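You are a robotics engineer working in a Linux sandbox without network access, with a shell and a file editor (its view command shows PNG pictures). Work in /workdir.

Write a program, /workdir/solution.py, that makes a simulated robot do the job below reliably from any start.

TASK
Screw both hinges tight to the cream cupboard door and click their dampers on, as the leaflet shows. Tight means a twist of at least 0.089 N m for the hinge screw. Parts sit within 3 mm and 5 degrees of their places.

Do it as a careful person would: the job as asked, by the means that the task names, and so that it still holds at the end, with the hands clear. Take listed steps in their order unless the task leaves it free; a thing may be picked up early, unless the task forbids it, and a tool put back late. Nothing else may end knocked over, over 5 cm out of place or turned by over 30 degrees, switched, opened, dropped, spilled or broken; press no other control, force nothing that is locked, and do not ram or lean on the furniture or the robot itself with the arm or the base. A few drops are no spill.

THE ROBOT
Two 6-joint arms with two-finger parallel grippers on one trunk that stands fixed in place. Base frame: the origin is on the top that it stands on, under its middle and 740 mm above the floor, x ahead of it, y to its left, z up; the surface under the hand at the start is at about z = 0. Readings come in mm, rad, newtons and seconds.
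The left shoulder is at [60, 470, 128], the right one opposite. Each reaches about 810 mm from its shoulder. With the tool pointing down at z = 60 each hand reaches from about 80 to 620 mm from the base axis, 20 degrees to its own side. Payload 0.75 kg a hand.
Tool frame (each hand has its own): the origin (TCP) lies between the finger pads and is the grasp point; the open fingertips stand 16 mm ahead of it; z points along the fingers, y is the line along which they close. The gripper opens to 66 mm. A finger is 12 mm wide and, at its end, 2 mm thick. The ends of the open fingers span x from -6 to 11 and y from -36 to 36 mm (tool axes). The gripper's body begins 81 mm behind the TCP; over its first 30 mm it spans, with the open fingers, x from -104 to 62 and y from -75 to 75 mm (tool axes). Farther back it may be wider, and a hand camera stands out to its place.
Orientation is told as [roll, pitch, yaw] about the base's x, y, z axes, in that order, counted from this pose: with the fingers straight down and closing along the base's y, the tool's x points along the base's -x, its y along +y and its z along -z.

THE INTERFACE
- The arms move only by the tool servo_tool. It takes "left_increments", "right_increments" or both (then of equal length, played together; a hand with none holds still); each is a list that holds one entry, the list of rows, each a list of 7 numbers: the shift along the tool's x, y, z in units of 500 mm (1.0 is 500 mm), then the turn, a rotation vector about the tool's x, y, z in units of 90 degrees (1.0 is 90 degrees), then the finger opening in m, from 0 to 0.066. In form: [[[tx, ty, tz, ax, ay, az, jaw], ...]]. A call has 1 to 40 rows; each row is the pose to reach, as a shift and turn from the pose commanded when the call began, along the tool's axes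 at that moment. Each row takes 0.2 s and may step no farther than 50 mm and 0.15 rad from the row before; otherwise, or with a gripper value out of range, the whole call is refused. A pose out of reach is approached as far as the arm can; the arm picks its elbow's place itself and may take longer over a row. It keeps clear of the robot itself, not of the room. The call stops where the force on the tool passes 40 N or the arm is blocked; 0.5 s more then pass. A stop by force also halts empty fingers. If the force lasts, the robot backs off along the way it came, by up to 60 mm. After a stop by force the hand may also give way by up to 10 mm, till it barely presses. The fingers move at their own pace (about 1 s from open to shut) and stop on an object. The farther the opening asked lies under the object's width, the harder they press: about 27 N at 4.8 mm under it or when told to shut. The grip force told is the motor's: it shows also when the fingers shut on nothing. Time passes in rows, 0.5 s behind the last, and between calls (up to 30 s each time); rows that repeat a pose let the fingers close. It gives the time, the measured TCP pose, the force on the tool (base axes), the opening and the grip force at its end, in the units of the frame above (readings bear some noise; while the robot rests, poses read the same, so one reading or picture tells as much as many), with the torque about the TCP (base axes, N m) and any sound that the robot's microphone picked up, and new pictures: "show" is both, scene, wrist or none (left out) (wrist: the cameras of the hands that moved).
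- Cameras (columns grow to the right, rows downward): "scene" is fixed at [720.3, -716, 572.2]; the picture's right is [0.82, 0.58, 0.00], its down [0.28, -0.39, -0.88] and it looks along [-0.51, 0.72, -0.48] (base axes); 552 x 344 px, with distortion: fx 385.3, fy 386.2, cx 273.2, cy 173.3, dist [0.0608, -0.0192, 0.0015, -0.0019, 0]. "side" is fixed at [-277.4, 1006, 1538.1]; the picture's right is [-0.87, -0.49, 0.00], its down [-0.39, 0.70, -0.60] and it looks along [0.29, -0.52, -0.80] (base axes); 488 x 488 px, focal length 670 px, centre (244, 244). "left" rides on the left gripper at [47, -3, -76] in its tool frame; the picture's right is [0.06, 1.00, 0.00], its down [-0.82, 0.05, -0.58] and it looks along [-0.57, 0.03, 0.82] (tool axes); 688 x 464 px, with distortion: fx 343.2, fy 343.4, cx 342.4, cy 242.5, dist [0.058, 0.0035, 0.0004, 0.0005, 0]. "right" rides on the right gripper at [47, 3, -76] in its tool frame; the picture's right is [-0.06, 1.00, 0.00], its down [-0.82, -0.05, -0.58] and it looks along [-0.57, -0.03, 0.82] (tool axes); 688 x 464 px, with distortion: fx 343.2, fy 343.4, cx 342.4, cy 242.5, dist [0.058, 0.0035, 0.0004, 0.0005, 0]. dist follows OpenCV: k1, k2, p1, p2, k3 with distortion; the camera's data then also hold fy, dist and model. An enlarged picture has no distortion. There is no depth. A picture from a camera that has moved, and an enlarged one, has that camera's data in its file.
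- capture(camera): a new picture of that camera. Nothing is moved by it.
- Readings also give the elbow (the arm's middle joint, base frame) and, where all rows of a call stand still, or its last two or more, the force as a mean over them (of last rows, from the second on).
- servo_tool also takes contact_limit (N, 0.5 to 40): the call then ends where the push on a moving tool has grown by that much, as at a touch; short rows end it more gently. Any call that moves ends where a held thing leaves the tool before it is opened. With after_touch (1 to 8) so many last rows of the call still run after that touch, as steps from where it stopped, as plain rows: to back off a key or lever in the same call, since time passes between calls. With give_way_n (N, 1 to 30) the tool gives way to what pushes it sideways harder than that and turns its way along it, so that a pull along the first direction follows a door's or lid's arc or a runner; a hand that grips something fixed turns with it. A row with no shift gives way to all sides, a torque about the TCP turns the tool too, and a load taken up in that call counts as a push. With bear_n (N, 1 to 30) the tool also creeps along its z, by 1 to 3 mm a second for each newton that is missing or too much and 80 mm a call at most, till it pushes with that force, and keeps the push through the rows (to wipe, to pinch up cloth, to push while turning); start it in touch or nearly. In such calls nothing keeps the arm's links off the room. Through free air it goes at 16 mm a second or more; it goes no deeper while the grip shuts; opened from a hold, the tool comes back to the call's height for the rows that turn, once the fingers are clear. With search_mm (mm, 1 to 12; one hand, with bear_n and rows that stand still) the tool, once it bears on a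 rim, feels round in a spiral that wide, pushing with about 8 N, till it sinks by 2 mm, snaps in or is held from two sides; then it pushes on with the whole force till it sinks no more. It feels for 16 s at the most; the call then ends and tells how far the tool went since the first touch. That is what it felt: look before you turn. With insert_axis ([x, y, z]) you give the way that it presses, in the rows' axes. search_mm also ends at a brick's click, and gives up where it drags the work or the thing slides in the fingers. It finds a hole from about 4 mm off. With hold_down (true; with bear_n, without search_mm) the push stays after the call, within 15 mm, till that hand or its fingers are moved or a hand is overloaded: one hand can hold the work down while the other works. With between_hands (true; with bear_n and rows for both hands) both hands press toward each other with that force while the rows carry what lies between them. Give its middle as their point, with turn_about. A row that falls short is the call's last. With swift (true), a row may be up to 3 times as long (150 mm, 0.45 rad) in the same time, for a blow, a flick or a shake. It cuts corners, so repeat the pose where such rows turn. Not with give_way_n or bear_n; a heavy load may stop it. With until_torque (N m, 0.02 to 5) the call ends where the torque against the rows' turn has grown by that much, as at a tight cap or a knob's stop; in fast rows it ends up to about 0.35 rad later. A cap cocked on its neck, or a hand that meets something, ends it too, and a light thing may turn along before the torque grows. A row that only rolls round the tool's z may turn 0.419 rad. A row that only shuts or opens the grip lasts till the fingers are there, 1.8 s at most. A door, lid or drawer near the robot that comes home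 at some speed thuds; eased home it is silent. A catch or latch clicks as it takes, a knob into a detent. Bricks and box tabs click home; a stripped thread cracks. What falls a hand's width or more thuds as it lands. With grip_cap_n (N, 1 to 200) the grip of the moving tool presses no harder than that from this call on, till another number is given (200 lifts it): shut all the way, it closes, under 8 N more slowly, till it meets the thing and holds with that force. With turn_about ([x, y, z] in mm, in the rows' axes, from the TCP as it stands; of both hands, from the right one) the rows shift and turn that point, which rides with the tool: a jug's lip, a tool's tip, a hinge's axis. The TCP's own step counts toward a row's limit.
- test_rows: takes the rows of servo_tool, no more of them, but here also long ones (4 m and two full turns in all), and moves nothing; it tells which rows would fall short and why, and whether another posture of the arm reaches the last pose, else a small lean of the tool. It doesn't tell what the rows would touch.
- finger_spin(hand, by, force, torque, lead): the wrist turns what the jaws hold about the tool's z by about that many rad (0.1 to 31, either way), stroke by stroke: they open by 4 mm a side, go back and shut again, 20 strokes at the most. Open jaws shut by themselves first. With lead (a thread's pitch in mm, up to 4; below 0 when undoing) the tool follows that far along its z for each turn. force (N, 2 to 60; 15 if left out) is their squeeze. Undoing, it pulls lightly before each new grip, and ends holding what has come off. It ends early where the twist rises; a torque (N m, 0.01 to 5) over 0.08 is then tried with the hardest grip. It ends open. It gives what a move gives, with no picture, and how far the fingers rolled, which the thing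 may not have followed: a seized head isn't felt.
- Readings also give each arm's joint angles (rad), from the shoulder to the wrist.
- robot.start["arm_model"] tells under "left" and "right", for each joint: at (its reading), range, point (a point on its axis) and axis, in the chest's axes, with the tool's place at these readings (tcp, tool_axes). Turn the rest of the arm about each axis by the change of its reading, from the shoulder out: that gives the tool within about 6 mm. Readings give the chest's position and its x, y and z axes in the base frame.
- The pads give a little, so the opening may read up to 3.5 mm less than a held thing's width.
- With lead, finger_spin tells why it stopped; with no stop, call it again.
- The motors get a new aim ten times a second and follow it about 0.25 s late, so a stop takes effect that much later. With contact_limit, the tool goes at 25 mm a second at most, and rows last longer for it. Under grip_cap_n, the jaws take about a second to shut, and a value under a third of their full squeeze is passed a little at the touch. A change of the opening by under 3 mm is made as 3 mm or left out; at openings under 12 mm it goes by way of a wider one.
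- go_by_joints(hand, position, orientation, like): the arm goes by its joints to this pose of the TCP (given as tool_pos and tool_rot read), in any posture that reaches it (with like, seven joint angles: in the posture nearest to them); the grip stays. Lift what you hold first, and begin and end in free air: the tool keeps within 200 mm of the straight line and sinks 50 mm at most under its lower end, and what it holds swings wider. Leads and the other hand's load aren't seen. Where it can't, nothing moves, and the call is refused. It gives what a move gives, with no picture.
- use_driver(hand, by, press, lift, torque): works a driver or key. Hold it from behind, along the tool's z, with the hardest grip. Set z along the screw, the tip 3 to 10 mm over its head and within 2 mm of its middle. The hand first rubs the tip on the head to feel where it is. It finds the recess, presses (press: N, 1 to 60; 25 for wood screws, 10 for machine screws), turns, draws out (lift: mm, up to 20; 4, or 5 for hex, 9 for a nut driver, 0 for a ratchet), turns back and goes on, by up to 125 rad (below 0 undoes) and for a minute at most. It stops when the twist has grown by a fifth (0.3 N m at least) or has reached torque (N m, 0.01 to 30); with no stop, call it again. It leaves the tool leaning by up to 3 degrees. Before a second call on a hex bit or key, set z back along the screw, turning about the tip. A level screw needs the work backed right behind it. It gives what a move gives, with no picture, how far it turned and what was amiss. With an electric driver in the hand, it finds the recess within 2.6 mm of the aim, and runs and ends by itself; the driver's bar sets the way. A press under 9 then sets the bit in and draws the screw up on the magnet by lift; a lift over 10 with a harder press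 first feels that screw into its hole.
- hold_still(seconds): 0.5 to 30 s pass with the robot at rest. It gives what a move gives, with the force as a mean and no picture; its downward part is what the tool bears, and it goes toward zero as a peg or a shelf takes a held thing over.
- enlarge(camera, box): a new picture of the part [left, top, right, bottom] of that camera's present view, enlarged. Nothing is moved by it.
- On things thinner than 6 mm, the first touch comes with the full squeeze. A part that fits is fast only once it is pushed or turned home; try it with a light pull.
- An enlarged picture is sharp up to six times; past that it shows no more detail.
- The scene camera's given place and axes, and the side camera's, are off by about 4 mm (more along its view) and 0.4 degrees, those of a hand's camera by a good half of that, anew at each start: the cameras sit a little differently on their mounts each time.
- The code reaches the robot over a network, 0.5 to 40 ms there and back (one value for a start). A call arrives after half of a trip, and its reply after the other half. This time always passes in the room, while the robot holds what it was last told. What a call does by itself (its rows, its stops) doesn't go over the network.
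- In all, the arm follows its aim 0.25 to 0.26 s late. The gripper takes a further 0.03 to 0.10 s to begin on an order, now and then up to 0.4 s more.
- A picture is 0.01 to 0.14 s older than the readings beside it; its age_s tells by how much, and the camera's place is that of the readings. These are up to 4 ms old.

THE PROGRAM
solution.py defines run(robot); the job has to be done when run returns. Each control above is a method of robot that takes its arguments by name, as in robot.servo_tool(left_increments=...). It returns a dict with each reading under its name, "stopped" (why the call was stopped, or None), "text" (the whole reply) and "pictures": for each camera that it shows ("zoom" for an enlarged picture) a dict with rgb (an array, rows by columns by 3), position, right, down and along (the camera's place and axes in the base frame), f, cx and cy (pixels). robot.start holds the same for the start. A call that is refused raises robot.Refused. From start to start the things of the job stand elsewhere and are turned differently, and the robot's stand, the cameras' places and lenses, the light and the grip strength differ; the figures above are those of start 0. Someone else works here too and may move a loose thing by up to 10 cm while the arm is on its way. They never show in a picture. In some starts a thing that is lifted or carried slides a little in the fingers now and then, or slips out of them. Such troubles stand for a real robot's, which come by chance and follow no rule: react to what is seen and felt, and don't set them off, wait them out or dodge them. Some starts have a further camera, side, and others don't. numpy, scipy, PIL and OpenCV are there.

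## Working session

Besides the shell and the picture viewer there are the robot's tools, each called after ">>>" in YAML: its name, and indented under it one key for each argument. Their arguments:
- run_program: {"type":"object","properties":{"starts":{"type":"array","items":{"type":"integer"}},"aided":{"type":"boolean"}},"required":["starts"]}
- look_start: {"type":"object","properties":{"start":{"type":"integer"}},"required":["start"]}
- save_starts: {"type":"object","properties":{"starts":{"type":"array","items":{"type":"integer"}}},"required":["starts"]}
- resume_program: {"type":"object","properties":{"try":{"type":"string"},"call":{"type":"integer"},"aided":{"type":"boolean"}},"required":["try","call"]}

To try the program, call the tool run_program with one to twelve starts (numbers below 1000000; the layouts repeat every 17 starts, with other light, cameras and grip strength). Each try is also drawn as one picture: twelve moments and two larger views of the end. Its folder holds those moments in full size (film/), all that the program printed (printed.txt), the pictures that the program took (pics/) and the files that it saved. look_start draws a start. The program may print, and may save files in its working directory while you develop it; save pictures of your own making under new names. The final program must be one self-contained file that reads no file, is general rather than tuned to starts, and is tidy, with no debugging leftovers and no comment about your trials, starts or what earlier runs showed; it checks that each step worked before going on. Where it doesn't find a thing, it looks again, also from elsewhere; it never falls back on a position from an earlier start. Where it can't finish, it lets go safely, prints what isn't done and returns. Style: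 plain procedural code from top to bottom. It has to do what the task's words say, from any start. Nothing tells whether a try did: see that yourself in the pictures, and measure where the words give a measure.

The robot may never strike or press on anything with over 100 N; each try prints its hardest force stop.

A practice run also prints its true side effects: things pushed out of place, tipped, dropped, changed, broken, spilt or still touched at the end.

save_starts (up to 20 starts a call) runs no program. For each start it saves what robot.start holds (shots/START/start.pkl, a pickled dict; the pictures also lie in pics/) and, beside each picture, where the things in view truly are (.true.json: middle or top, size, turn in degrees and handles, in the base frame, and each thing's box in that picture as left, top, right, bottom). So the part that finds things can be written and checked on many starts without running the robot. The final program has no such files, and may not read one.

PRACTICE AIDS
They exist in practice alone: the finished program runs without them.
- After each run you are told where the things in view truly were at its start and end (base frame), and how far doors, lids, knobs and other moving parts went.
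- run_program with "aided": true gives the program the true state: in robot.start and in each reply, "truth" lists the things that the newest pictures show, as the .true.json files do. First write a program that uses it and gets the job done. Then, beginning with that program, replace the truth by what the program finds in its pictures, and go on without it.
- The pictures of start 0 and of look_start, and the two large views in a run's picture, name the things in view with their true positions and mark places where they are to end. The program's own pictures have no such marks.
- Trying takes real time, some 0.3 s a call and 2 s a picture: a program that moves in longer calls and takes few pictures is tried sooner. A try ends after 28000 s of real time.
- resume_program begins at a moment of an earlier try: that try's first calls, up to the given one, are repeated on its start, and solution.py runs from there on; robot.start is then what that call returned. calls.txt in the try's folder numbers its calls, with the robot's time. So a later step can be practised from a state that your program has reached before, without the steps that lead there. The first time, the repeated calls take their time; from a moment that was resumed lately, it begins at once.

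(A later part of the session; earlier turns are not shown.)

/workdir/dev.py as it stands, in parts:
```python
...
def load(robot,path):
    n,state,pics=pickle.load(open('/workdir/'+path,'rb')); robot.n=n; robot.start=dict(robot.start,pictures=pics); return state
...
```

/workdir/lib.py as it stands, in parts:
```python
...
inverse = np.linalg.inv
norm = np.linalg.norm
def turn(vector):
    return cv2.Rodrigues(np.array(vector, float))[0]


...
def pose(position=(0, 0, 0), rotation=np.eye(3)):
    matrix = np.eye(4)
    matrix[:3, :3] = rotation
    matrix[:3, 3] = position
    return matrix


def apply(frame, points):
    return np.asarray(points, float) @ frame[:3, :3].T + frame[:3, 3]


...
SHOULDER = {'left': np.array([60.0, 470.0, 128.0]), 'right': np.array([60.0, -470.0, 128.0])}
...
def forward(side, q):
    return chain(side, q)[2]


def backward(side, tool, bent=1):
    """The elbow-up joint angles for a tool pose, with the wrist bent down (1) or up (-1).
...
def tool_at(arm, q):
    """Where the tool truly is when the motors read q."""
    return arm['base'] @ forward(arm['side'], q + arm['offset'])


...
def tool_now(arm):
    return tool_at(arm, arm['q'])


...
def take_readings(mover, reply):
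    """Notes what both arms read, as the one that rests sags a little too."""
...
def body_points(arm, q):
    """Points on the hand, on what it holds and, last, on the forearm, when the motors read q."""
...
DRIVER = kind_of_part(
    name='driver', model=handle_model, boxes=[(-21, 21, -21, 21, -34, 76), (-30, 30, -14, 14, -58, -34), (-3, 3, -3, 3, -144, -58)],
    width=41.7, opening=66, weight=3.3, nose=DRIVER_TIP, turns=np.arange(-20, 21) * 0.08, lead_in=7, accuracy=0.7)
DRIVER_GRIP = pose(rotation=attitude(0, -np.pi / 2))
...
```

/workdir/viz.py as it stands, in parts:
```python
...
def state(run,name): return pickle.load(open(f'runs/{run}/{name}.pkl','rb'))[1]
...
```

View /workdir/v/a.png

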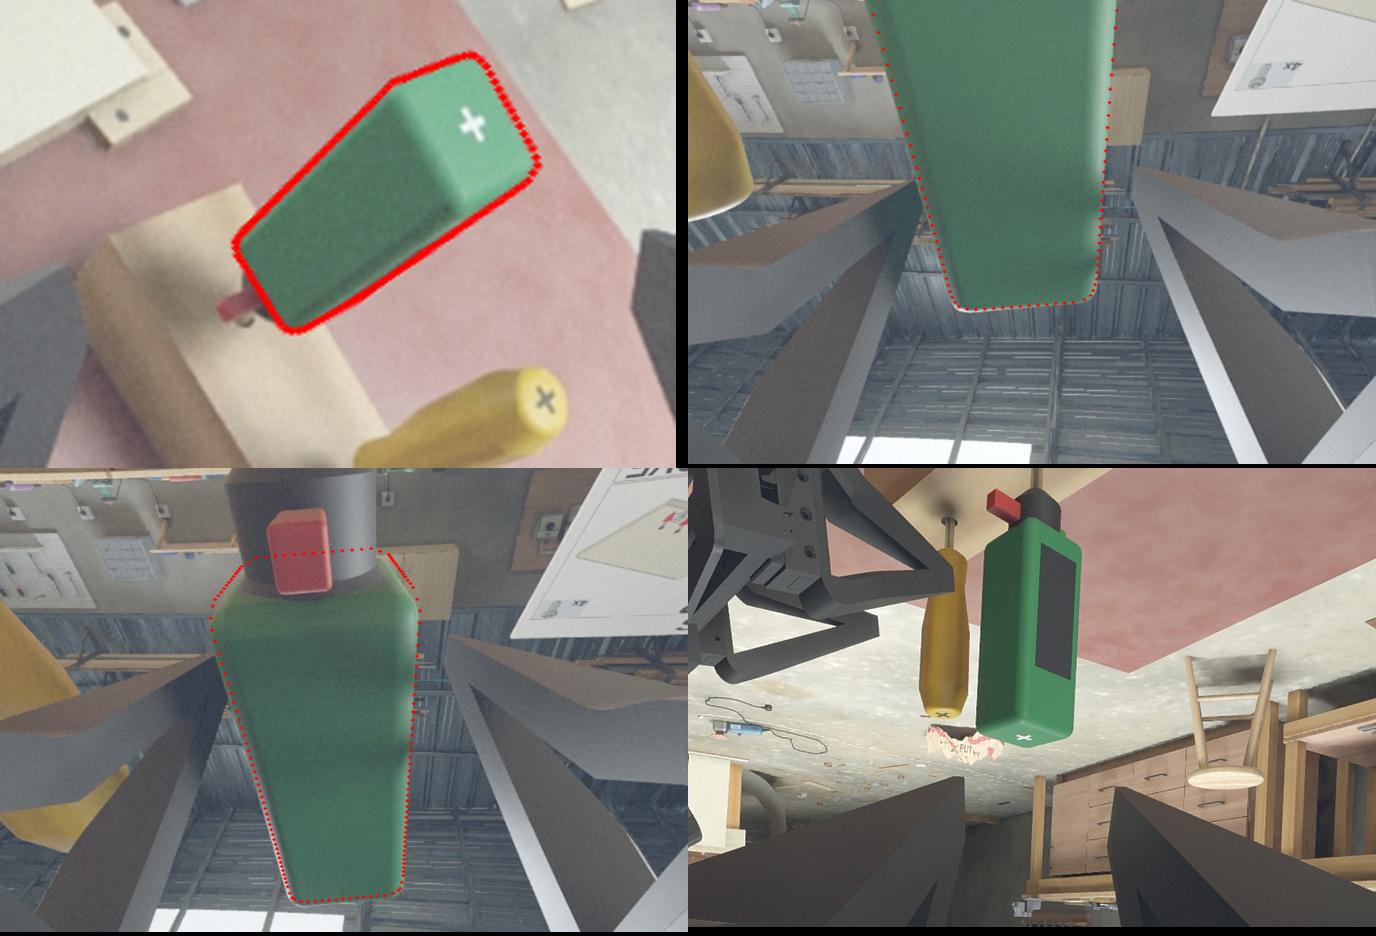

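```bash
cd /workdir && cat > t.py <<'E'
from viz import *
L={n:(name,k,r) for n,name,k,r in pickle.load(open('runs/044_start1/log.pkl','rb'))}
j=state('044_start1','screws'); l,r=j['arms']['left'],j['arms']['right']
r['load']=DRIVER; r['held']=inverse(DRIVER_GRIP); r['jaw']=0
for n in range(536,543):
    name,k,rep=L[n]
    if 'time' not in rep: continue
    take_readings(l,rep)
    A,B=body_points(l,l['q']),body_points(r,r['q']); D=cdist(A,B); i,k2=np.unravel_index(D.argmin(),D.shape)
    print(n,name,list(k)[0],rep['stopped'],'\n  L',l['q'],tool_now(l)[:3,3],tool_now(l)[:3,2],'R',r['q'],tool_now(r)[:3,3],'min',D.min(),cdist(A[::3],B[::2]).min(),apply(inverse(tool_now(l)),A[i]),apply(inverse(tool_now(r)),B[k2]))
rows=np.array(L[540][1]['left_increments'][0]); print(len(rows))
take_readings(l,L[539][2]); o=forward('left',l['q'])
for i,row in enumerate(rows):
    q=backward('left',o@pose(row[:3]*500,turn(row[3:6]*np.pi/2)))
    A,B=body_points(l,q),body_points(r,r['q']); D=cdist(A,B); a,b=np.unravel_index(D.argmin(),D.shape)
    if i%2==0: print(i,q,tool_at(l,q)[:3,3],round(D.min()),round(cdist(A[::3],B[::2]).min()),apply(inverse(tool_at(l,q)),A[a]).round(),apply(inverse(tool_now(r)),B[b]).round())
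E
python3 t.py; grep -h "STOP" runs/044_start*/trace.txt | cut -c1-420
```

```text
536 servo_tool right_increments None 
  L [ 0.01 -0.49  1.68 -0.    1.65 -0.01] [-122.55  487.12  339.78] [ 0.28 -0.08 -0.96] R [ 1.15  0.49  1.71 -0.03 -0.66 -0.01] [-92.48 123.33 190.27] min 306.37793212534973 309.73488870038216 [  6.9 -34.8  16. ] [-76.  21.  21.]
538 servo_tool right_increments None 
  L [ 0.01 -0.49  1.68 -0.    1.66 -0.01] [-122.65  487.12  339.88] [ 0.28 -0.08 -0.96] R [ 1.15  0.57  1.69 -0.03 -0.85 -0.  ] [-90.29 128.75 184.25] min 310.5792523723398 312.3490182255103 [  6.9 -34.8  16. ] [-76.  21.  21.]
539 servo_tool left_increments None 
  L [-0.93 -0.28  1.63  0.64  1.49  1.61] [-86.05 314.51 338.41] [ 0.57  0.12 -0.81] R [ 1.15  0.57  1.68 -0.03 -0.85 -0.01] [-89.89 129.34 184.74] min 148.5169018288426 167.91458183926568 [-118.   23.  -92.] [-76.  21.  21.]
540 servo_tool left_increments stopped in row 30 (left hand): the force on the tool passed its limit at 54 N (the readings are from after the stop) (hand on the other arm); the commanded pose is now the measured one 
  L [-1.54  0.05  2.09  1.47  1.07  1.85] [-170.25  118.07  188.23] [ 0.88 -0.26 -0.39] R [ 1.13  0.6   1.7  -0.06 -0.84 -0.07] [-85.52 126.53 160.28] min 2.579762893009324 2.579762893009324 [-4.36 37.68  5.6 ] [-12.5  75.  -72. ]
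541 go_by_joints hand None 
  L [-1.54  0.05  2.09  1.47  1.07  1.86] [-170.11  117.25  189.03] [ 0.88 -0.26 -0.39] R [ 1.13  0.6   1.7  -0.05 -0.85 -0.06] [-84.55 126.   160.34] min 1.4918879386474506 1.4918879386474506 [-4.36 37.68  5.6 ] [-12.5  75.  -72. ]
542 servo_tool left_increments None 
  L [-1.38 -0.35  2.31  0.53  0.75  0.17] [-239.05  197.3   149.95] [ 0.38 -0.37 -0.85] R [ 1.13  0.6   1.7  -0.05 -0.84 -0.06] [-84.56 126.2  160.33] min 93.4634953179822 95.81168474084498 [-2.6 34.8 16. ] [  0.  75. -72.]
32
0 [-0.96 -0.27  1.63  0.67  1.48  1.67] [-87.85 305.17 339.61] 150 158 [-11.  48. -24.] [-76.  21.  21.]
2 [-1.03 -0.26  1.62  0.71  1.47  1.79] [-92.42 286.65 342.2 ] 132 140 [-4. 38.  6.] [-76.  21.  21.]
4 [-1.09 -0.24  1.62  0.76  1.45  1.9 ] [-98.27 268.38 344.99] 115 125 [-3. 35. 16.] [-76.  21.  21.]
6 [-1.16 -0.23  1.61  0.8   1.44  2.01] [-105.27  250.64  347.93] 100 113 [-3. 35. 16.] [-76.  21.  21.]
8 [-1.22 -0.22  1.61  0.84  1.43  2.12] [-113.24  233.69  350.95] 88 104 [-3. 35. 16.] [-76.  21.  21.]
10 [-1.27 -0.2   1.61  0.88  1.42  2.21] [-121.96  217.74  353.98] 82 100 [-3. 35. 16.] [-76.  21.  21.]
12 [-1.32 -0.19  1.6   0.92  1.41  2.3 ] [-131.15  203.02  356.95] 81 99 [-3. 35. 16.] [-76.  21.  21.]
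14 [-1.41 -0.17  1.6   0.98  1.39  2.46] [-149.62  177.9   362.42] 88 106 [-3. 35. 16.] [-76.  21.   7.]
16 [-1.48 -0.16  1.59  1.02  1.38  2.58] [-165.91  159.29  366.84] 97 114 [-3. 35. 16.] [-76.  21.  -7.]
18 [-1.53 -0.15  1.59  1.05  1.37  2.65] [-177.3   147.79  369.76] 97 108 [ 7. 35. 16.] [-118.   23.  -92.]
20 [-1.54 -0.14  1.61  1.06  1.37  2.67] [-181.73  144.98  364.22] 93 104 [ 7. 35. 16.] [-118.   23.  -92.]
22 [-1.53 -0.08  1.74  1.15  1.29  2.47] [-173.02  129.61  309.05] 58 69 [-3. 33. 16.] [-76.  21. -21.]
24 [-1.53  0.    1.89  1.24  1.19  2.24] [-171.12  120.01  242.5 ] 15 15 [-4. 38.  6.] [-25.  75. -72.]
26 [-1.54  0.08  2.04  1.33  1.1   2.01] [-173.63  122.55  175.37] 1 1 [ 7. 33. 16.] [ 25.  60. -72.]
28 [-1.54  0.14  2.16  1.4   1.02  1.83] [-178.93  134.48  120.23] 33 39 [ 62. -12. -70.] [-25.  75. -72.]
30 [-1.54  0.18  2.24  1.45  0.98  1.72] [-183.42  146.02   88.3 ] 41 50 [ 62. -12. -70.] [ 12.  75. -72.]
450-451 play STOP r None (right hand out of reach, approached as far as the arm can) [-252.17 -435.43   64.31] 65.60
454-455 play STOP r None (right hand out of reach, approached as far as the arm can) [-255.28 -425.12   74.46] 65.60
458-459 play STOP r None (right hand out of reach, approached as far as the arm can) [-252.78 -436.21   77.8 ] 65.60
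460-461 play STOP r None (right hand out of reach, approached as far as the arm can) [-252.55 -436.98   77.73] 65.60
466-467 play STOP r None (right hand out of reach, approached as far as the arm can) [-252.3  -425.51   62.97] 65.60
470-471 play STOP r None (right hand out of reach, approached as far as the arm can) [-257.46 -425.27   46.22] 65.60
474-475 play STOP r None (right hand out of reach, approached as far as the arm can) [-255.9  -427.74   67.46] 65.60
478-479 play STOP r None (right hand out of reach, approached as far as the arm can) [-257.09 -433.85   59.3 ] 65.60
484-485 play STOP r None (right hand out of reach, approached as far as the arm can) [-260.42 -427.6    29.34] 20.00
492-493 play STOP r None (right hand out of reach, approached as far as the arm can) [-258.55 -429.78   60.03] 66.00
496-497 play STOP r None (right hand out of reach, approached as far as the arm can) [-255.73 -428.33   60.83] 66.00
500-501 play STOP r None (right hand out of reach, approached as far as the arm can) [-258.8  -424.27   66.  ] 66.00
504-505 play STOP r None (right hand out of reach, approached as far as the arm can) [-258.34 -426.26   76.04] 66.00
508-509 play STOP r None (right hand out of reach, approached as far as the arm can) [-251.2  -446.58   84.25] 66.00
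512-513 play STOP r None (right hand out of reach, approached as far as the arm can) [-262.79 -445.78   80.3 ] 66.00
516-517 play STOP r None (right hand out of reach, approached as far as the arm can) [-257.31 -425.84   59.1 ] 66.00
520-521 play STOP r None (right hand out of reach, approached as far as the arm can) [-255.19 -425.83   67.62] 66.00
524-525 play STOP r None (right hand out of reach, approached as far as the arm can) [-258.14 -427.36   53.2 ] 66.00
528-529 play STOP r None (right hand out of reach, approached as far as the arm can) [-256.68 -424.71   50.18] 66.00
533-535 play STOP r None (right hand out of reach, approached as far as the arm can) [-256.72 -425.54   52.25] 65.80
540-541 play STOP r None (right hand out of reach, approached as far as the arm can) [-259.33 -428.55   30.65] 20.20
548-549 play STOP r None (right hand out of reach, approached as far as the arm can) [-253.31 -419.9    76.04] 65.40
552-553 play STOP r None (right hand out of reach, approached as far as the arm can) [-259.44 -424.15   72.93] 65.40
556-557 play STOP r None (right hand out of reach, approached as far as the arm can) [-259.65 -428.05   51.05] 65.40
560-561 play STOP r None (right hand out of reach, approached as far as the arm can) [-257.39 -430.32   55.33] 65.40
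562-563 play STOP r None (right hand out of reach, approached as far as the arm can) [-255.3  -431.37   58.78] 65.40
571-572 play STOP r None (right hand out of reach, approached as far as the arm can) [-248.22 -423.25   51.94] 65.40
573-574 play STOP r None (right hand out of reach, approached as far as the arm can) [-245.   -428.03   57.88] 65.40
581-582 play STOP r None (right hand out of reach, approached as far as the arm can) [-251.29 -426.31   62.9 ] 65.40
585-586 play STOP r None (right hand out of reach, approached as far as the arm can) [-256.7  -428.27   56.16] 65.40
589-590 play STOP r None (right hand out of reach, approached as far as the arm can) [-255.07 -426.77   71.59] 65.40
538-540 play STOP l stopped in row 30 (left hand): the force on the tool passed its limit at 54 N (the readings are from after the stop) (hand on the other arm); the commanded pose is now the measured one () [-155.94  113.99  181.88] 65.00
351-352 play STOP r None (right hand out of reach, approached as far as the arm can) [-223.24 -390.66   91.13] 65.80
429-430 play STOP r None (right hand out of reach, approached as far as the arm can) [-226.9  -395.98   88.  ] 65.50
480-481 play STOP r None (right hand out of reach, approached as far as the arm can) [-222.33 -391.52   93.11] 65.50
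482-483 play STOP r None (right hand out of reach, approached as far as the arm can) [-240.24 -389.22   98.68] 65.50
505-506 play STOP r None (right hand out of reach, approached as far as the arm can) [-228.23 -397.13   76.21] 65.50
509-510 play STOP r None (right hand out of reach, approached as far as the arm can) [-222.64 -389.93   91.92] 65.50
511-512 play STOP r None (right hand out of reach, approached as far as the arm can) [-234.62 -403.8    95.12] 65.50
583-584 play STOP r None (right hand out of reach, approached as far as the arm can) [-228.22 -396.76   66.61] 65.50
639-640 play STOP r None (right hand out of reach, approached as far as the arm can) [-218.88 -385.52   87.95] 65.50
681-682 play STOP r None (right hand out of reach, approached as far as the arm can) [-227.87 -396.68   84.85] 65.50
709-710 play STOP r None (right hand out of reach, approached as far as the arm can) [-240.82 -372.08   92.57] 65.50
765-766 play STOP r None (right hand out of reach, approached as far as the arm can) [-228.51 -396.25   66.13] 65.50
769-770 play STOP r None (right hand out of reach, approached as far as the arm can) [-226.54 -396.07   64.2 ] 65.50
791-792 play STOP r None (right hand out of reach, approached as far as the arm can) [-221.73 -392.57   89.44] 65.50
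795-796 play STOP r None (right hand out of reach, approached as far as the arm can) [-226.75 -395.63   65.84] 65.50
239-240 play STOP r stopped in row 1 (right hand): the force on the tool passed its limit at 51 N (the readings are from after the stop); the commanded pose is now the measured one () [-230.92 -254.83    1.91] 12.60
742-743 play STOP r None (right hand out of reach, approached as far as the arm can) [-217.5  -426.26   49.3 ] 66.10
748-749 play STOP r None (right hand out of reach, approached as far as the arm can) [-203.49 -423.53   41.65] 20.40
```

```bash
cd /workdir && cat > t.py <<'E'
from viz import *
for s in (0,4,5,2):
    LL=pickle.load(open(f'runs/044_start{s}/log.pkl','rb'))
    j=state(f'044_start{s}','hinges'); l,r=j['arms']['left'],j['arms']['right']; k0=0
    for n,name,k,rep in LL:
        if 'time' not in rep or 'right_increments' not in k: continue
        take_readings(r,rep); bad=[x for x in rep if 'out of reach' in x]
        T=forward('right',r['q']); r['jaw']=r['width']; r['load']=None
        P=apply(inverse(r['base']),body_points(r,r['q']))[:-32]; rad_=norm((P-SHOULDER['right'])[:,:2],axis=1); i=rad_.argmin()
        if (bad and k0<9) or (rad_.min()<110 and T[2,3]<100 and not bad and n%3==0):
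            k0+=bool(bad)
            print(s,n,'BAD' if bad else 'ok ',r['q'],'tcp',(T[:3,3]-SHOULDER['right']*[1,1,0]).round(),'z',T[:3,2],'near r %.0f z %.0f'%(rad_.min(),P[i,2]),apply(inverse(T),P[i]).round(),rep[bad[0]][:60] if bad and k0<2 else '')
E
python3 t.py | cut -c1-260; grep -v -E 'best_fit|hover' runs/044_start0/trace.txt | awk '/install hinge/{f=1} f' | cut -c1-200 | head -120
```

```text
0 348 ok  [ 1.45 -0.48  2.73 -0.41  0.56 -2.09] tcp [ 68. 213.  52.] z [ 0.25  0.33 -0.91] near r 81 z 123 [-112.   36. -131.] 
0 354 ok  [ 1.33 -0.29  2.64 -0.14  0.57 -2.72] tcp [ 69. 217.  26.] z [ 0.12  0.19 -0.97] near r 83 z 130 [-112.   37. -133.] 
0 357 ok  [ 1.33 -0.24  2.66 -0.16  0.51 -2.68] tcp [ 70. 218.  14.] z [ 0.13  0.19 -0.97] near r 84 z 118 [-112.   37. -133.] 
0 451 BAD [ 1.25 -0.16  2.44 -0.33  1.41 -0.5 ] tcp [105. 113.  76.] z [ 0.14 -0.57 -0.81] near r 117 z 152 [ 31.  64. -68.] row 6 (row 6: the arm would meet the robot's body; short by 
0 455 BAD [ 1.29 -0.44  2.55 -0.35  1.27 -0.86] tcp [102. 118.  86.] z [ 0.26 -0.29 -0.92] near r 92 z 174 [ 34.  65. -82.] 
0 459 BAD [ 1.12 -0.36  2.47 -0.24  1.35 -0.84] tcp [106. 113.  91.] z [ 0.08 -0.37 -0.93] near r 100 z 174 [ 35.  65. -69.] 
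0 461 BAD [ 1.12 -0.36  2.47 -0.24  1.35 -0.81] tcp [106. 112.  91.] z [ 0.08 -0.38 -0.92] near r 100 z 173 [ 34.  65. -69.] 
0 467 BAD [ 1.35 -0.22  2.5  -0.4   1.34 -0.68] tcp [104. 119.  74.] z [ 0.29 -0.48 -0.83] near r 106 z 153 [ 33.  64. -69.] 
0 471 BAD [ 0.32 -0.41  2.62  0.49  1.11 -2.23] tcp [119. 127.  68.] z [-0.24  0.36 -0.9 ] near r 89 z 146 [-12.  80. -85.] 
0 475 BAD [ 1.09 -0.47  2.55 -0.2   1.19 -1.13] tcp [103. 119.  81.] z [ 0.1  -0.19 -0.98] near r 94 z 158 [ 25.  67. -70.] 
0 479 BAD [ 0.86 -0.46  2.55 -0.02  1.16 -1.65] tcp [106. 117.  75.] z [-0.06 -0.1  -0.99] near r 91 z 153 [-10.  74. -70.] 
0 483 ok  [ 0.39 -0.32  2.56  0.4   1.15 -2.11] tcp [117. 126.  63.] z [-0.33  0.25 -0.91] near r 99 z 139 [-11.  79. -72.] 
0 485 BAD [ 0.56 -0.28  2.55  0.27  1.1  -1.86] tcp [112. 127.  49.] z [-0.3   0.09 -0.95] near r 105 z 132 [-10.  77. -71.] 
0 486 ok  [ 0.56 -0.28  2.55  0.27  1.1  -1.86] tcp [112. 127.  49.] z [-0.3   0.09 -0.95] near r 105 z 132 [-10.  77. -71.] 
0 489 ok  [ 0.56 -0.38  2.48  0.25  1.28 -1.82] tcp [109. 125.  89.] z [-0.31  0.09 -0.95] near r 103 z 173 [-11.  77. -71.] 
0 507 ok  [ 1.31 -0.41  2.55 -0.5   1.37 -0.89] tcp [123. 101.  99.] z [ 0.38 -0.4  -0.83] near r 95 z 165 [ 10.  66. -69.] 
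0 543 ok  [ 0.52 -0.28  2.56  0.3   1.1  -1.93] tcp [113. 126.  51.] z [-0.31  0.13 -0.94] near r 103 z 133 [-10.  77. -71.] 
4 352 BAD [ 1.04 -0.39  2.52 -0.42  1.42 -0.79] tcp [134.  68. 100.] z [ 0.17 -0.5  -0.85] near r 85 z 178 [ 28.  72. -71.] row 16 (row 16: the arm would meet the robot's body; short b
4 430 BAD [ 0.93 -0.4   2.51 -0.35  1.4  -0.96] tcp [132.  64.  98.] z [ 0.08 -0.47 -0.88] near r 85 z 184 [ 29.  73. -72.] 
4 481 BAD [ 1.09 -0.38  2.53 -0.46  1.43 -0.68] tcp [134.  67. 101.] z [ 0.22 -0.53 -0.82] near r 82 z 174 [ 28.  72. -71.] 
4 483 BAD [ 1.11 -0.39  2.5  -0.37  1.5  -0.27] tcp [117.  70. 107.] z [ 0.14 -0.54 -0.83] near r 93 z 166 [ 26.  71. -69.] 
4 506 BAD [ 0.33 -0.54  2.54  0.05  1.23 -1.69] tcp [141.  59.  92.] z [-0.1   0.02 -0.99] near r 82 z 171 [ -8.  77. -72.] 
4 510 BAD [ 1.1  -0.37  2.53 -0.46  1.43 -0.68] tcp [133.  68. 100.] z [ 0.22 -0.54 -0.81] near r 84 z 173 [ 28.  72. -71.] 
4 512 BAD [ 0.97 -0.37  2.5  -0.36  1.49 -0.43] tcp [124.  57. 104.] z [ 0.05 -0.55 -0.83] near r 88 z 171 [ 27.  71. -70.] 
4 584 BAD [-0.12 -0.47  2.58  0.37  1.24 -2.25] tcp [147.  52.  84.] z [-0.13  0.36 -0.92] near r 76 z 158 [-22.  80. -73.] 
4 640 BAD [ 1.12 -0.32  2.52 -0.48  1.42 -0.62] tcp [136.  72.  95.] z [ 0.24 -0.56 -0.79] near r 89 z 166 [ 28.  72. -70.] 
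5 729 ok  [ 0.35 -0.14  2.52 -0.21  0.86 -2.71] tcp [203.  40.  19.] z [-0.03 -0.18 -0.98] near r 98 z 117 [-113.   24.  -90.] 
5 732 ok  [ 0.37 -0.22  2.48 -0.19  0.98 -2.74] tcp [205.  45.  46.] z [-0.03 -0.18 -0.98] near r 100 z 143 [-113.   24.  -90.] 
5 735 ok  [ 0.11 -0.38  2.63  0.02  0.94  1.7 ] tcp [167.  22.  42.] z [-0.05  0.01 -1.  ] near r 100 z 116 [-25. -69. -71.] 
5 738 ok  [ 0.14 -0.29  2.67 -0.    0.81  1.72] tcp [166.  22.  16.] z [-0.05 -0.01 -1.  ] near r 100 z 91 [-25. -69. -71.] 
5 741 ok  [ 0.14 -0.41  2.59 -0.    1.03  1.72] tcp [165.  23.  55.] z [-0.07 -0.01 -1.  ] near r 100 z 131 [-25. -70. -71.] 
5 743 BAD [-0.01 -0.42  2.58  0.13  1.13  1.53] tcp [154.  21.  64.] z [-0.14  0.11 -0.98] near r 94 z 143 [-13. -70. -71.] row 5 (row 5: the arm would meet the robot's body; short by 
5 747 ok  [-0.17 -0.46  2.65  0.31  1.01  1.29] tcp [165.  24.  56.] z [ 0.01  0.26 -0.97] near r 94 z 149 [ -2. -70. -96.] 
5 749 BAD [-0.18 -0.45  2.65  0.31  1.01  1.29] tcp [165.  24.  56.] z [ 0.01  0.26 -0.96] near r 94 z 149 [ -2. -70. -96.] 
5 750 ok  [-0.18 -0.45  2.65  0.31  1.01  1.29] tcp [165.  24.  55.] z [ 0.01  0.26 -0.96] near r 94 z 149 [ -2. -70. -96.] 
5 753 ok  [-0.18 -0.55  2.57  0.28  1.19  1.34] tcp [162.  23.  93.] z [ 0.    0.26 -0.96] near r 92 z 187 [ -2. -70. -97.] 
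5 759 ok  [ 0.13 -0.34  2.66  0.01  0.85  1.77] tcp [168.  23.  27.] z [-0.03  0.01 -1.  ] near r 99 z 100 [-25. -69. -71.] 
5 762 ok  [ 0.12 -0.31  2.69  0.02  0.79  1.75] tcp [167.  23.  16.] z [-0.02  0.01 -1.  ] near r 97 z 113 [-25. -70. -96.] 
119-193 install hinge left 0 t 425.40
193-193 hint screw [-171.  -42.    0.]
195-195 choose_way r 0
199-199 choose_way l 0
206   play in pick nose [-169.38  -27.12    4.31] tips [-171.29  -42.59    4.51] F (5.00 -12.10 10.80) 
210-210 find_load l True held [ 0.57  0.07 14.84] p48 skew1 w 8.00 at [-177.74  -42.83   34.72]
202-210 pick l screw True [-171.71  -42.29    5.  ] w 8.00
212-212 find_load l True held [ 0.22  0.13 15.51] p48 skew1 w 8.00 at [-95.01 125.03  57.17]
212-213 post_watcher r True [  55.23 -229.61   94.77] [102.99   6.91  64.25]
221-221 register l True [-0.29  0.69  0.56]
221-221 find_load l True held [ 0.3   0.1  15.33] p48 skew1 w 8.00 at [-94.6  124.42  40.32]
221-221 register r True [0.17 0.44 1.01]
219-221 sight_screw l blind None held [-0.4   0.15 15.96] p51 skew1 w 8.00 tip [-0.15  0.34  4.64] axis [-0.06  0.    1.  ]
222   play in push_screw_in nose [-95.02 124.59  16.7 ] tips [-95.72 124.8   31.34] F (0.10 0.30 8.40) 
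223-223 find_load l True held [-0.13  0.26 16.  ] p50 skew2 w 8.00 at [-95.8  124.54  31.45]
212-223 push_screw_in l True [-94.5 124.   30.6] 
210-228 start_screw l True [-94.5 124.   30.6] 
228-228 hint screw [-306. -204.    0.]
233-233 choose_way r 0
238   play in pick nose [-312.73 -199.44    1.93] tips [-297.51 -202.82    2.19] F (3.50 1.70 9.90) 
242-242 find_load r True held [ 2.89  0.57 14.42] p49 skew-9 w 8.00 at [-299.32 -204.05   33.02]
235-242 pick r screw True [-298.87 -203.3     5.01] w 8.00
244-244 find_load r True held [ 3.03  0.47 13.99] p49 skew-9 w 8.00 at [-94.8   75.14  54.6 ]
244-245 post_watcher l True [-122.99  157.94  153.05] [-66.33 -67.53  58.59]
255-255 register r True [ 0.55 -0.13  0.63]
255-255 find_load r True held [ 3.08  0.44 13.9 ] p49 skew-8 w 8.00 at [-93.78  75.99  41.37]
255-255 register l True [ 0.27 -0.22  0.45]
253-255 sight_screw r blind None held [ 2.68  0.4  14.69] p50 skew-8 w 8.00 tip [1.3  0.2  5.37] axis [0.   0.03 1.  ]
263-263 register r True [ 0.74 -0.17  0.83]
263-263 find_load r True held [ 2.85  0.34 13.95] p49 skew-8 w 8.00 at [-95.01  75.57  41.39]
263-263 register l True [0.76 0.11 0.51]
261-263 sight_screw r blind None held [ 2.28  0.29 15.17] p50 skew-8 w 8.00 tip [0.43 0.4  5.25] axis [-0.01  0.01  1.  ]
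273-273 register r True [ 1.   -0.27  0.98]
273-273 find_load r True held [ 2.99  0.39 13.5 ] p49 skew-6 w 7.80 at [-96.76  74.34  39.04]
273-273 register l True [0.8  0.18 0.47]
271-273 sight_screw r blind None held [ 5.07  0.73 17.8 ] p49 skew-6 w 7.80 tip [-0.63 -0.19 -1.13] axis [-0.03  0.01  1.  ]
282-282 register r True [ 0.94 -0.36  0.77]
282-282 find_load r True held [ 2.55  0.26 14.68] p49 skew-6 w 7.80 at [-94.62  75.39  43.85]
282-282 register l True [0.86 0.19 0.51]
280-282 sight_screw r blind None held [ 2.35  0.24 15.46] p50 skew-6 w 7.80 tip [ 0.13 -0.28  7.7 ] axis [0.01 0.02 1.  ]
283   play in push_screw_in nose [-94.77  76.59  18.4 ] tips [-93.49  78.32  34.85] F (0.20 2.90 5.60) 
284-284 find_load r True held [ 2.58  0.36 14.44] p50 skew-5 w 8.00 at [-95.27  76.06  33.87]
286-286 find_load r True held [ 2.8   0.38 14.  ] p49 skew-5 w 8.00 at [-94.13  75.09  45.54]
296-296 register r True [ 1.06 -0.28  1.03]
296-296 find_load r True held [ 2.82  0.37 13.55] p50 skew-5 w 8.00 at [-93.84  76.43  41.99]
296-296 register l True [0.84 0.16 0.53]
294-296 sight_screw r blind None held [ 2.03  0.29 15.07] p50 skew-5 w 8.00 tip [1.57 1.65 5.8 ] axis [-0.    0.01  1.  ]
244-297 push_screw_in r False [-94.5  76.   30.6] 
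300-300 find_load r True held [ 2.78  0.36 14.02] p49 skew-5 w 8.00 at [-95.09  74.69  56.69]
300-301 post_watcher l True [-126.28  136.08  152.38] [-68.45 -66.92  59.09]
309-309 register r True [ 0.79 -0.16  0.8 ]
309-309 find_load r True held [ 2.86  0.3  13.9 ] p49 skew-5 w 8.00 at [-94.86  76.44  39.68]
309-309 register l True [1.1  0.49 0.49]
307-309 sight_screw r blind None held [ 5.19  0.6  17.99] p52 skew-5 w 8.00 tip [ 0.03  1.03 -0.56] axis [0.05 0.03 1.  ]
317-317 register r True [ 0.9  -0.11  1.04]
317-317 find_load r True held [ 2.86  0.32 14.49] p51 skew-5 w 8.00 at [-95.29  75.33  44.4 ]
317-317 register l True [0.96 0.31 0.53]
315-317 sight_screw r blind None held [ 4.23  0.46 14.54] p41 skew-4 w 8.00 tip [0.67 0.8  7.76] axis [-0.13 -0.14  0.98]
322-322 register r True [ 0.83 -0.24  0.82]
322-322 find_load r True held [ 3.65  0.46 12.71] p43 skew-4 w 8.00 at [-95.47  75.48  41.52]
322-322 register l True [1.12 0.13 0.84]
320-322 sight_screw r blind None held [ 1.9   0.3  15.09] p49 skew-4 w 8.00 tip [-0.27  0.1   5.23] axis [0.08 0.1  0.99]
326-326 register r True [ 0.39 -0.04  0.51]
326-326 find_load r True held [ 2.88  0.34 13.87] p47 skew-4 w 8.00 at [-95.97  75.01  40.55]
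326-326 register l True [ 0.48 -0.35  0.73]
324-326 sight_screw r blind None held [ 3.01  0.35 14.82] p49 skew-4 w 8.00 tip [-0.92 -0.5   4.03] axis [-0.01 -0.    1.  ]
336-336 register r True [ 0.53 -0.26  0.37]
336-336 find_load r True held [ 2.9   0.33 13.88] p47 skew-4 w 8.00 at [-94.63  75.61  40.3 ]
336-336 register l True [ 0.51 -0.29  0.7 ]
334-336 sight_screw r blind None held [ 2.67  0.31 14.95] p50 skew-4 w 8.00 tip [0.28 0.04 3.97] axis [0.02 0.02 1.  ]
337   play in push_screw_in nose [-94.14  75.82  15.83] tips [-92.18  77.85  32.17] F (-0.60 0.10 7.50) 
338-338 find_load r True held [ 2.75  0.3  14.23] p48 skew-5 w 8.00 at [-94.35  75.57  31.25]
300-338 push_screw_in r True [-94.5  76.   30.6] 
242-343 start_screw r True [-94.5  76.   30.6] 
343-343 hint screw [-300. -321.    0.]
346-346 choose_way r 0
351-351 relay_way 3.39 r <[-261.  -285.     4.4] z[-0.36  0.92  0.16]>
351-351 choose_way r None
355   play in pick nose [-293.34 -304.52    1.78] tips [-300.17 -319.17    1.26] F (0.00 1.00 6.80) 
359-359 find_load r True held [ 1.43  0.27 12.61] p64 skew-0 w 8.00 at [-300.76 -317.6    34.91]
353-359 pick r screw True [-301.09 -318.41    4.8 ] w 8.00
359-359 relay_way 1.25 r <[-318.  -267.     4.4] z[-0.98 -0.12  0.16]>
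361-361 find_load r True held [ 1.36  0.29 12.71] p64 skew-0 w 8.00 at [-317.93 -265.89   32.56]
359-366 lay_down <[-318.  -267.     4.4] z[-0.98 -0.12  0.16]>
366-366 choose_way r 0
370   play in pick nose [-302.92 -266.66    1.45] tips [-318.22 -268.85    1.91] F (-3.00 -0.50 9.80) 
374-374 find_load r True held [ 2.42  0.   14.23] p42 skew9 w 8.00 at [-316.49 -269.44   34.67]
368-374 pick r screw True [-317.9  -269.13    4.51] w 8.00
377-377 find_load r True held [ 2.69  0.09 13.57] p42 skew8 w 8.00 at [-94.33 -76.98  55.77]
377-378 post_watcher l True [-107.51  229.58  102.44] [-83.83 -32.68  71.25]
384-384 register r True [0.35 0.14 0.61]
384-384 find_load r True held [ 2.91  0.14 13.12] p42 skew8 w 8.00 at [-94.36 -75.84  41.3 ]
384-384 register l False [0. 0. 0.]
382-384 sight_screw r blind l held [ 2.91  0.14 13.12] p42 skew8 w 8.00 tip [0.12 0.34 5.5 ] axis [ 0.   -0.01  1.  ]
384-385 post_watcher l True [-77.19 228.15 120.93] [-83.62 -31.04  56.43]
391-391 register r True [0.39 0.47 0.85]
391-391 find_load r True held [ 2.91  0.15 13.09] p42 skew8 w 8.00 at [-94.25 -75.92  40.64]
391-391 register l True [-0.05 -0.16  0.27]
389-391 sight_screw r blind None held [ 2.09  0.09 14.48] p44 skew8 w 8.00 tip [1.18 0.57 4.36] axis [0.03 0.   1.  ]
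401-401 register r True [0.27 0.27 0.53]
401-401 find_load r True held [ 2.76  0.17 13.28] p42 skew7 w 8.00 at [-95.78 -76.21  40.5 ]
401-401 register l True [ 0.01 -0.24  0.45]
399-401 sight_screw r blind None held [ 2.09  0.12 14.5 ] p44 skew7 w 8.00 tip [-0.26  0.42  4.28] axis [ 0.01 -0.01  1.  ]
402   play in push_screw_in nose [-92.21 -75.47  18.82] tips [-89.78 -75.02  34.2 ] F (-1.10 -0.40 8.20) 
403-403 find_load r True held [ 2.24  0.08 14.36] p44 skew6 w 7.80 at [-92.41 -75.84  33.8 ]
405-405 find_load r True held [ 2.67  0.14 13.49] p45 skew5 w 7.80 at [-93.09 -75.72  47.51]
408-408 register r True [0.17 0.56 0.54]
408-408 find_load r True held [ 2.86  0.21 13.12] p45 skew6 w 7.80 at [-95.14 -75.65  39.27]
408-408 register l True [-0.61 -0.38  0.33]
406-408 sight_screw r blind None held [ 2.74  0.12 14.3 ] p47 skew6 w 7.80 tip [-0.48  0.37  2.72] axis [0.05 0.02 1.  ]
418-418 register r True [0.18 0.53 0.55]
418-418 find_load r True held [ 2.78  0.16 13.18] p46 skew5 w 8.00 at [-95.19 -75.99  40.79]
418-418 register l True [-0.86 -0.47  0.36]
416-418 sight_screw r blind None held [ 2.42  0.14 13.72] p47 skew5 w 8.00 tip [0.03 0.51 4.9 ] axis [-0.01 -0.02  1.  ]
419   play in push_screw_in nose [-93.64 -74.96  18.35] tips [-90.75 -74.43  33.61] F (-0.60 2.70 7.00) 
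420-420 find_load r True held [ 2.69  0.1  12.96] p46 skew5 w 7.80 at [-94.61 -75.71  33.64]
422-422 find_load r True held [ 2.69  0.18 12.91] p43 skew5 w 8.00 at [-94.88 -75.91  47.47]
428-428 register r True [-0.02  0.59  0.26]
428-428 find_load r True held [ 3.12  0.2  12.33] p41 skew5 w 8.00 at [-95.44 -75.9   40.03]
428-428 register l True [-1.23 -0.49  0.16]
```

```bash
cd /workdir && ls && wc -l src/*.py dev.py m.py && cat build.sh && cat m.py && cat ed.py && cat head.py
```

```text
H.pkl
H2.pkl
an.py
an2.py
an3.py
build.sh
cards.py
dev.py
ed.py
fits.pkl
head.py
lib.py
lib0.py
lib1.py
lst.py
m.py
m_full.py
mont.py
pics
plot.py
runs
shots
show.py
solution.py
src
src_old1
src_old2
src_old3
start0
t.py
t2.py
v
vis1.py
viz.py
  178 src/a_geometry.py
  177 src/b_motion.py
  250 src/c_door.py
  273 src/d_parts.py
  172 src/e_room.py
  228 src/f_survey.py
  121 src/g_find.py
  366 src/h_handle.py
  152 src/i_driver.py
  107 dev.py
   17 m.py
 2041 total
cd /workdir; cat src/[a-y]_*.py dev.py m.py > solution.py; cat src/[a-y]_*.py dev.py > lib.py; python3 -c "import solution"
HINGE_SLOTS=[pose(b+UP*2.8) for b in BORES[::-1]]
SCREW_SLOTS=[pose(p+UP*12.6) for p in PILOTS]
DAMPER_SLOTS=[h@pose([SOCKET,0,10.8]) for h in HINGE_SLOTS]
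def main(robot):
    job=new_job(robot)
    print('ready',get_ready(robot,job),[(len(a['views']),round(calibrate(a),2)) for a in job['arms'].values()])
    save(robot,'cal',job)
    if install(robot,job,HINGE,HINGE_SLOTS,fit_hinge): return
    save(robot,'hinges',job)
    left=install(robot,job,SCREW,SCREW_SLOTS,start_screw)
    save(robot,'screws',job)
    if left: return
    print('undriven',len(drive_screws(robot,job,SCREW_SLOTS)))
    save(robot,'driven',job)
    if job['arms']['right']['load']: return
    print('dampers left',len(install(robot,job,DAMPER,DAMPER_SLOTS,click_damper_on)))
    save(robot,'dampers',job)
def sub(path,old,new,count=1):
    s=open(path).read(); assert old in s,(path,old); open(path,'w').write(s.replace(old,new) if count==0 else s.replace(old,new,count))
def between(path,a,b,new):
    s=open(path).read(); i=s.index(a); j=s.index(b,i) if b else len(s); open(path,'w').write(s[:i]+new+s[j:])
A,B,C,D,R,F,G,H,I,Z=['src/%s.py'%n for n in 'a_geometry b_motion c_door d_parts e_room f_survey g_find h_handle i_driver z_run'.split()]
HINGE_SLOTS=[pose(b+UP*2.8) for b in BORES[::-1]]
SCREW_SLOTS=[pose(p+UP*12.6) for p in PILOTS]
DAMPER_SLOTS=[h@pose([SOCKET,0,10.8]) for h in HINGE_SLOTS]
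```

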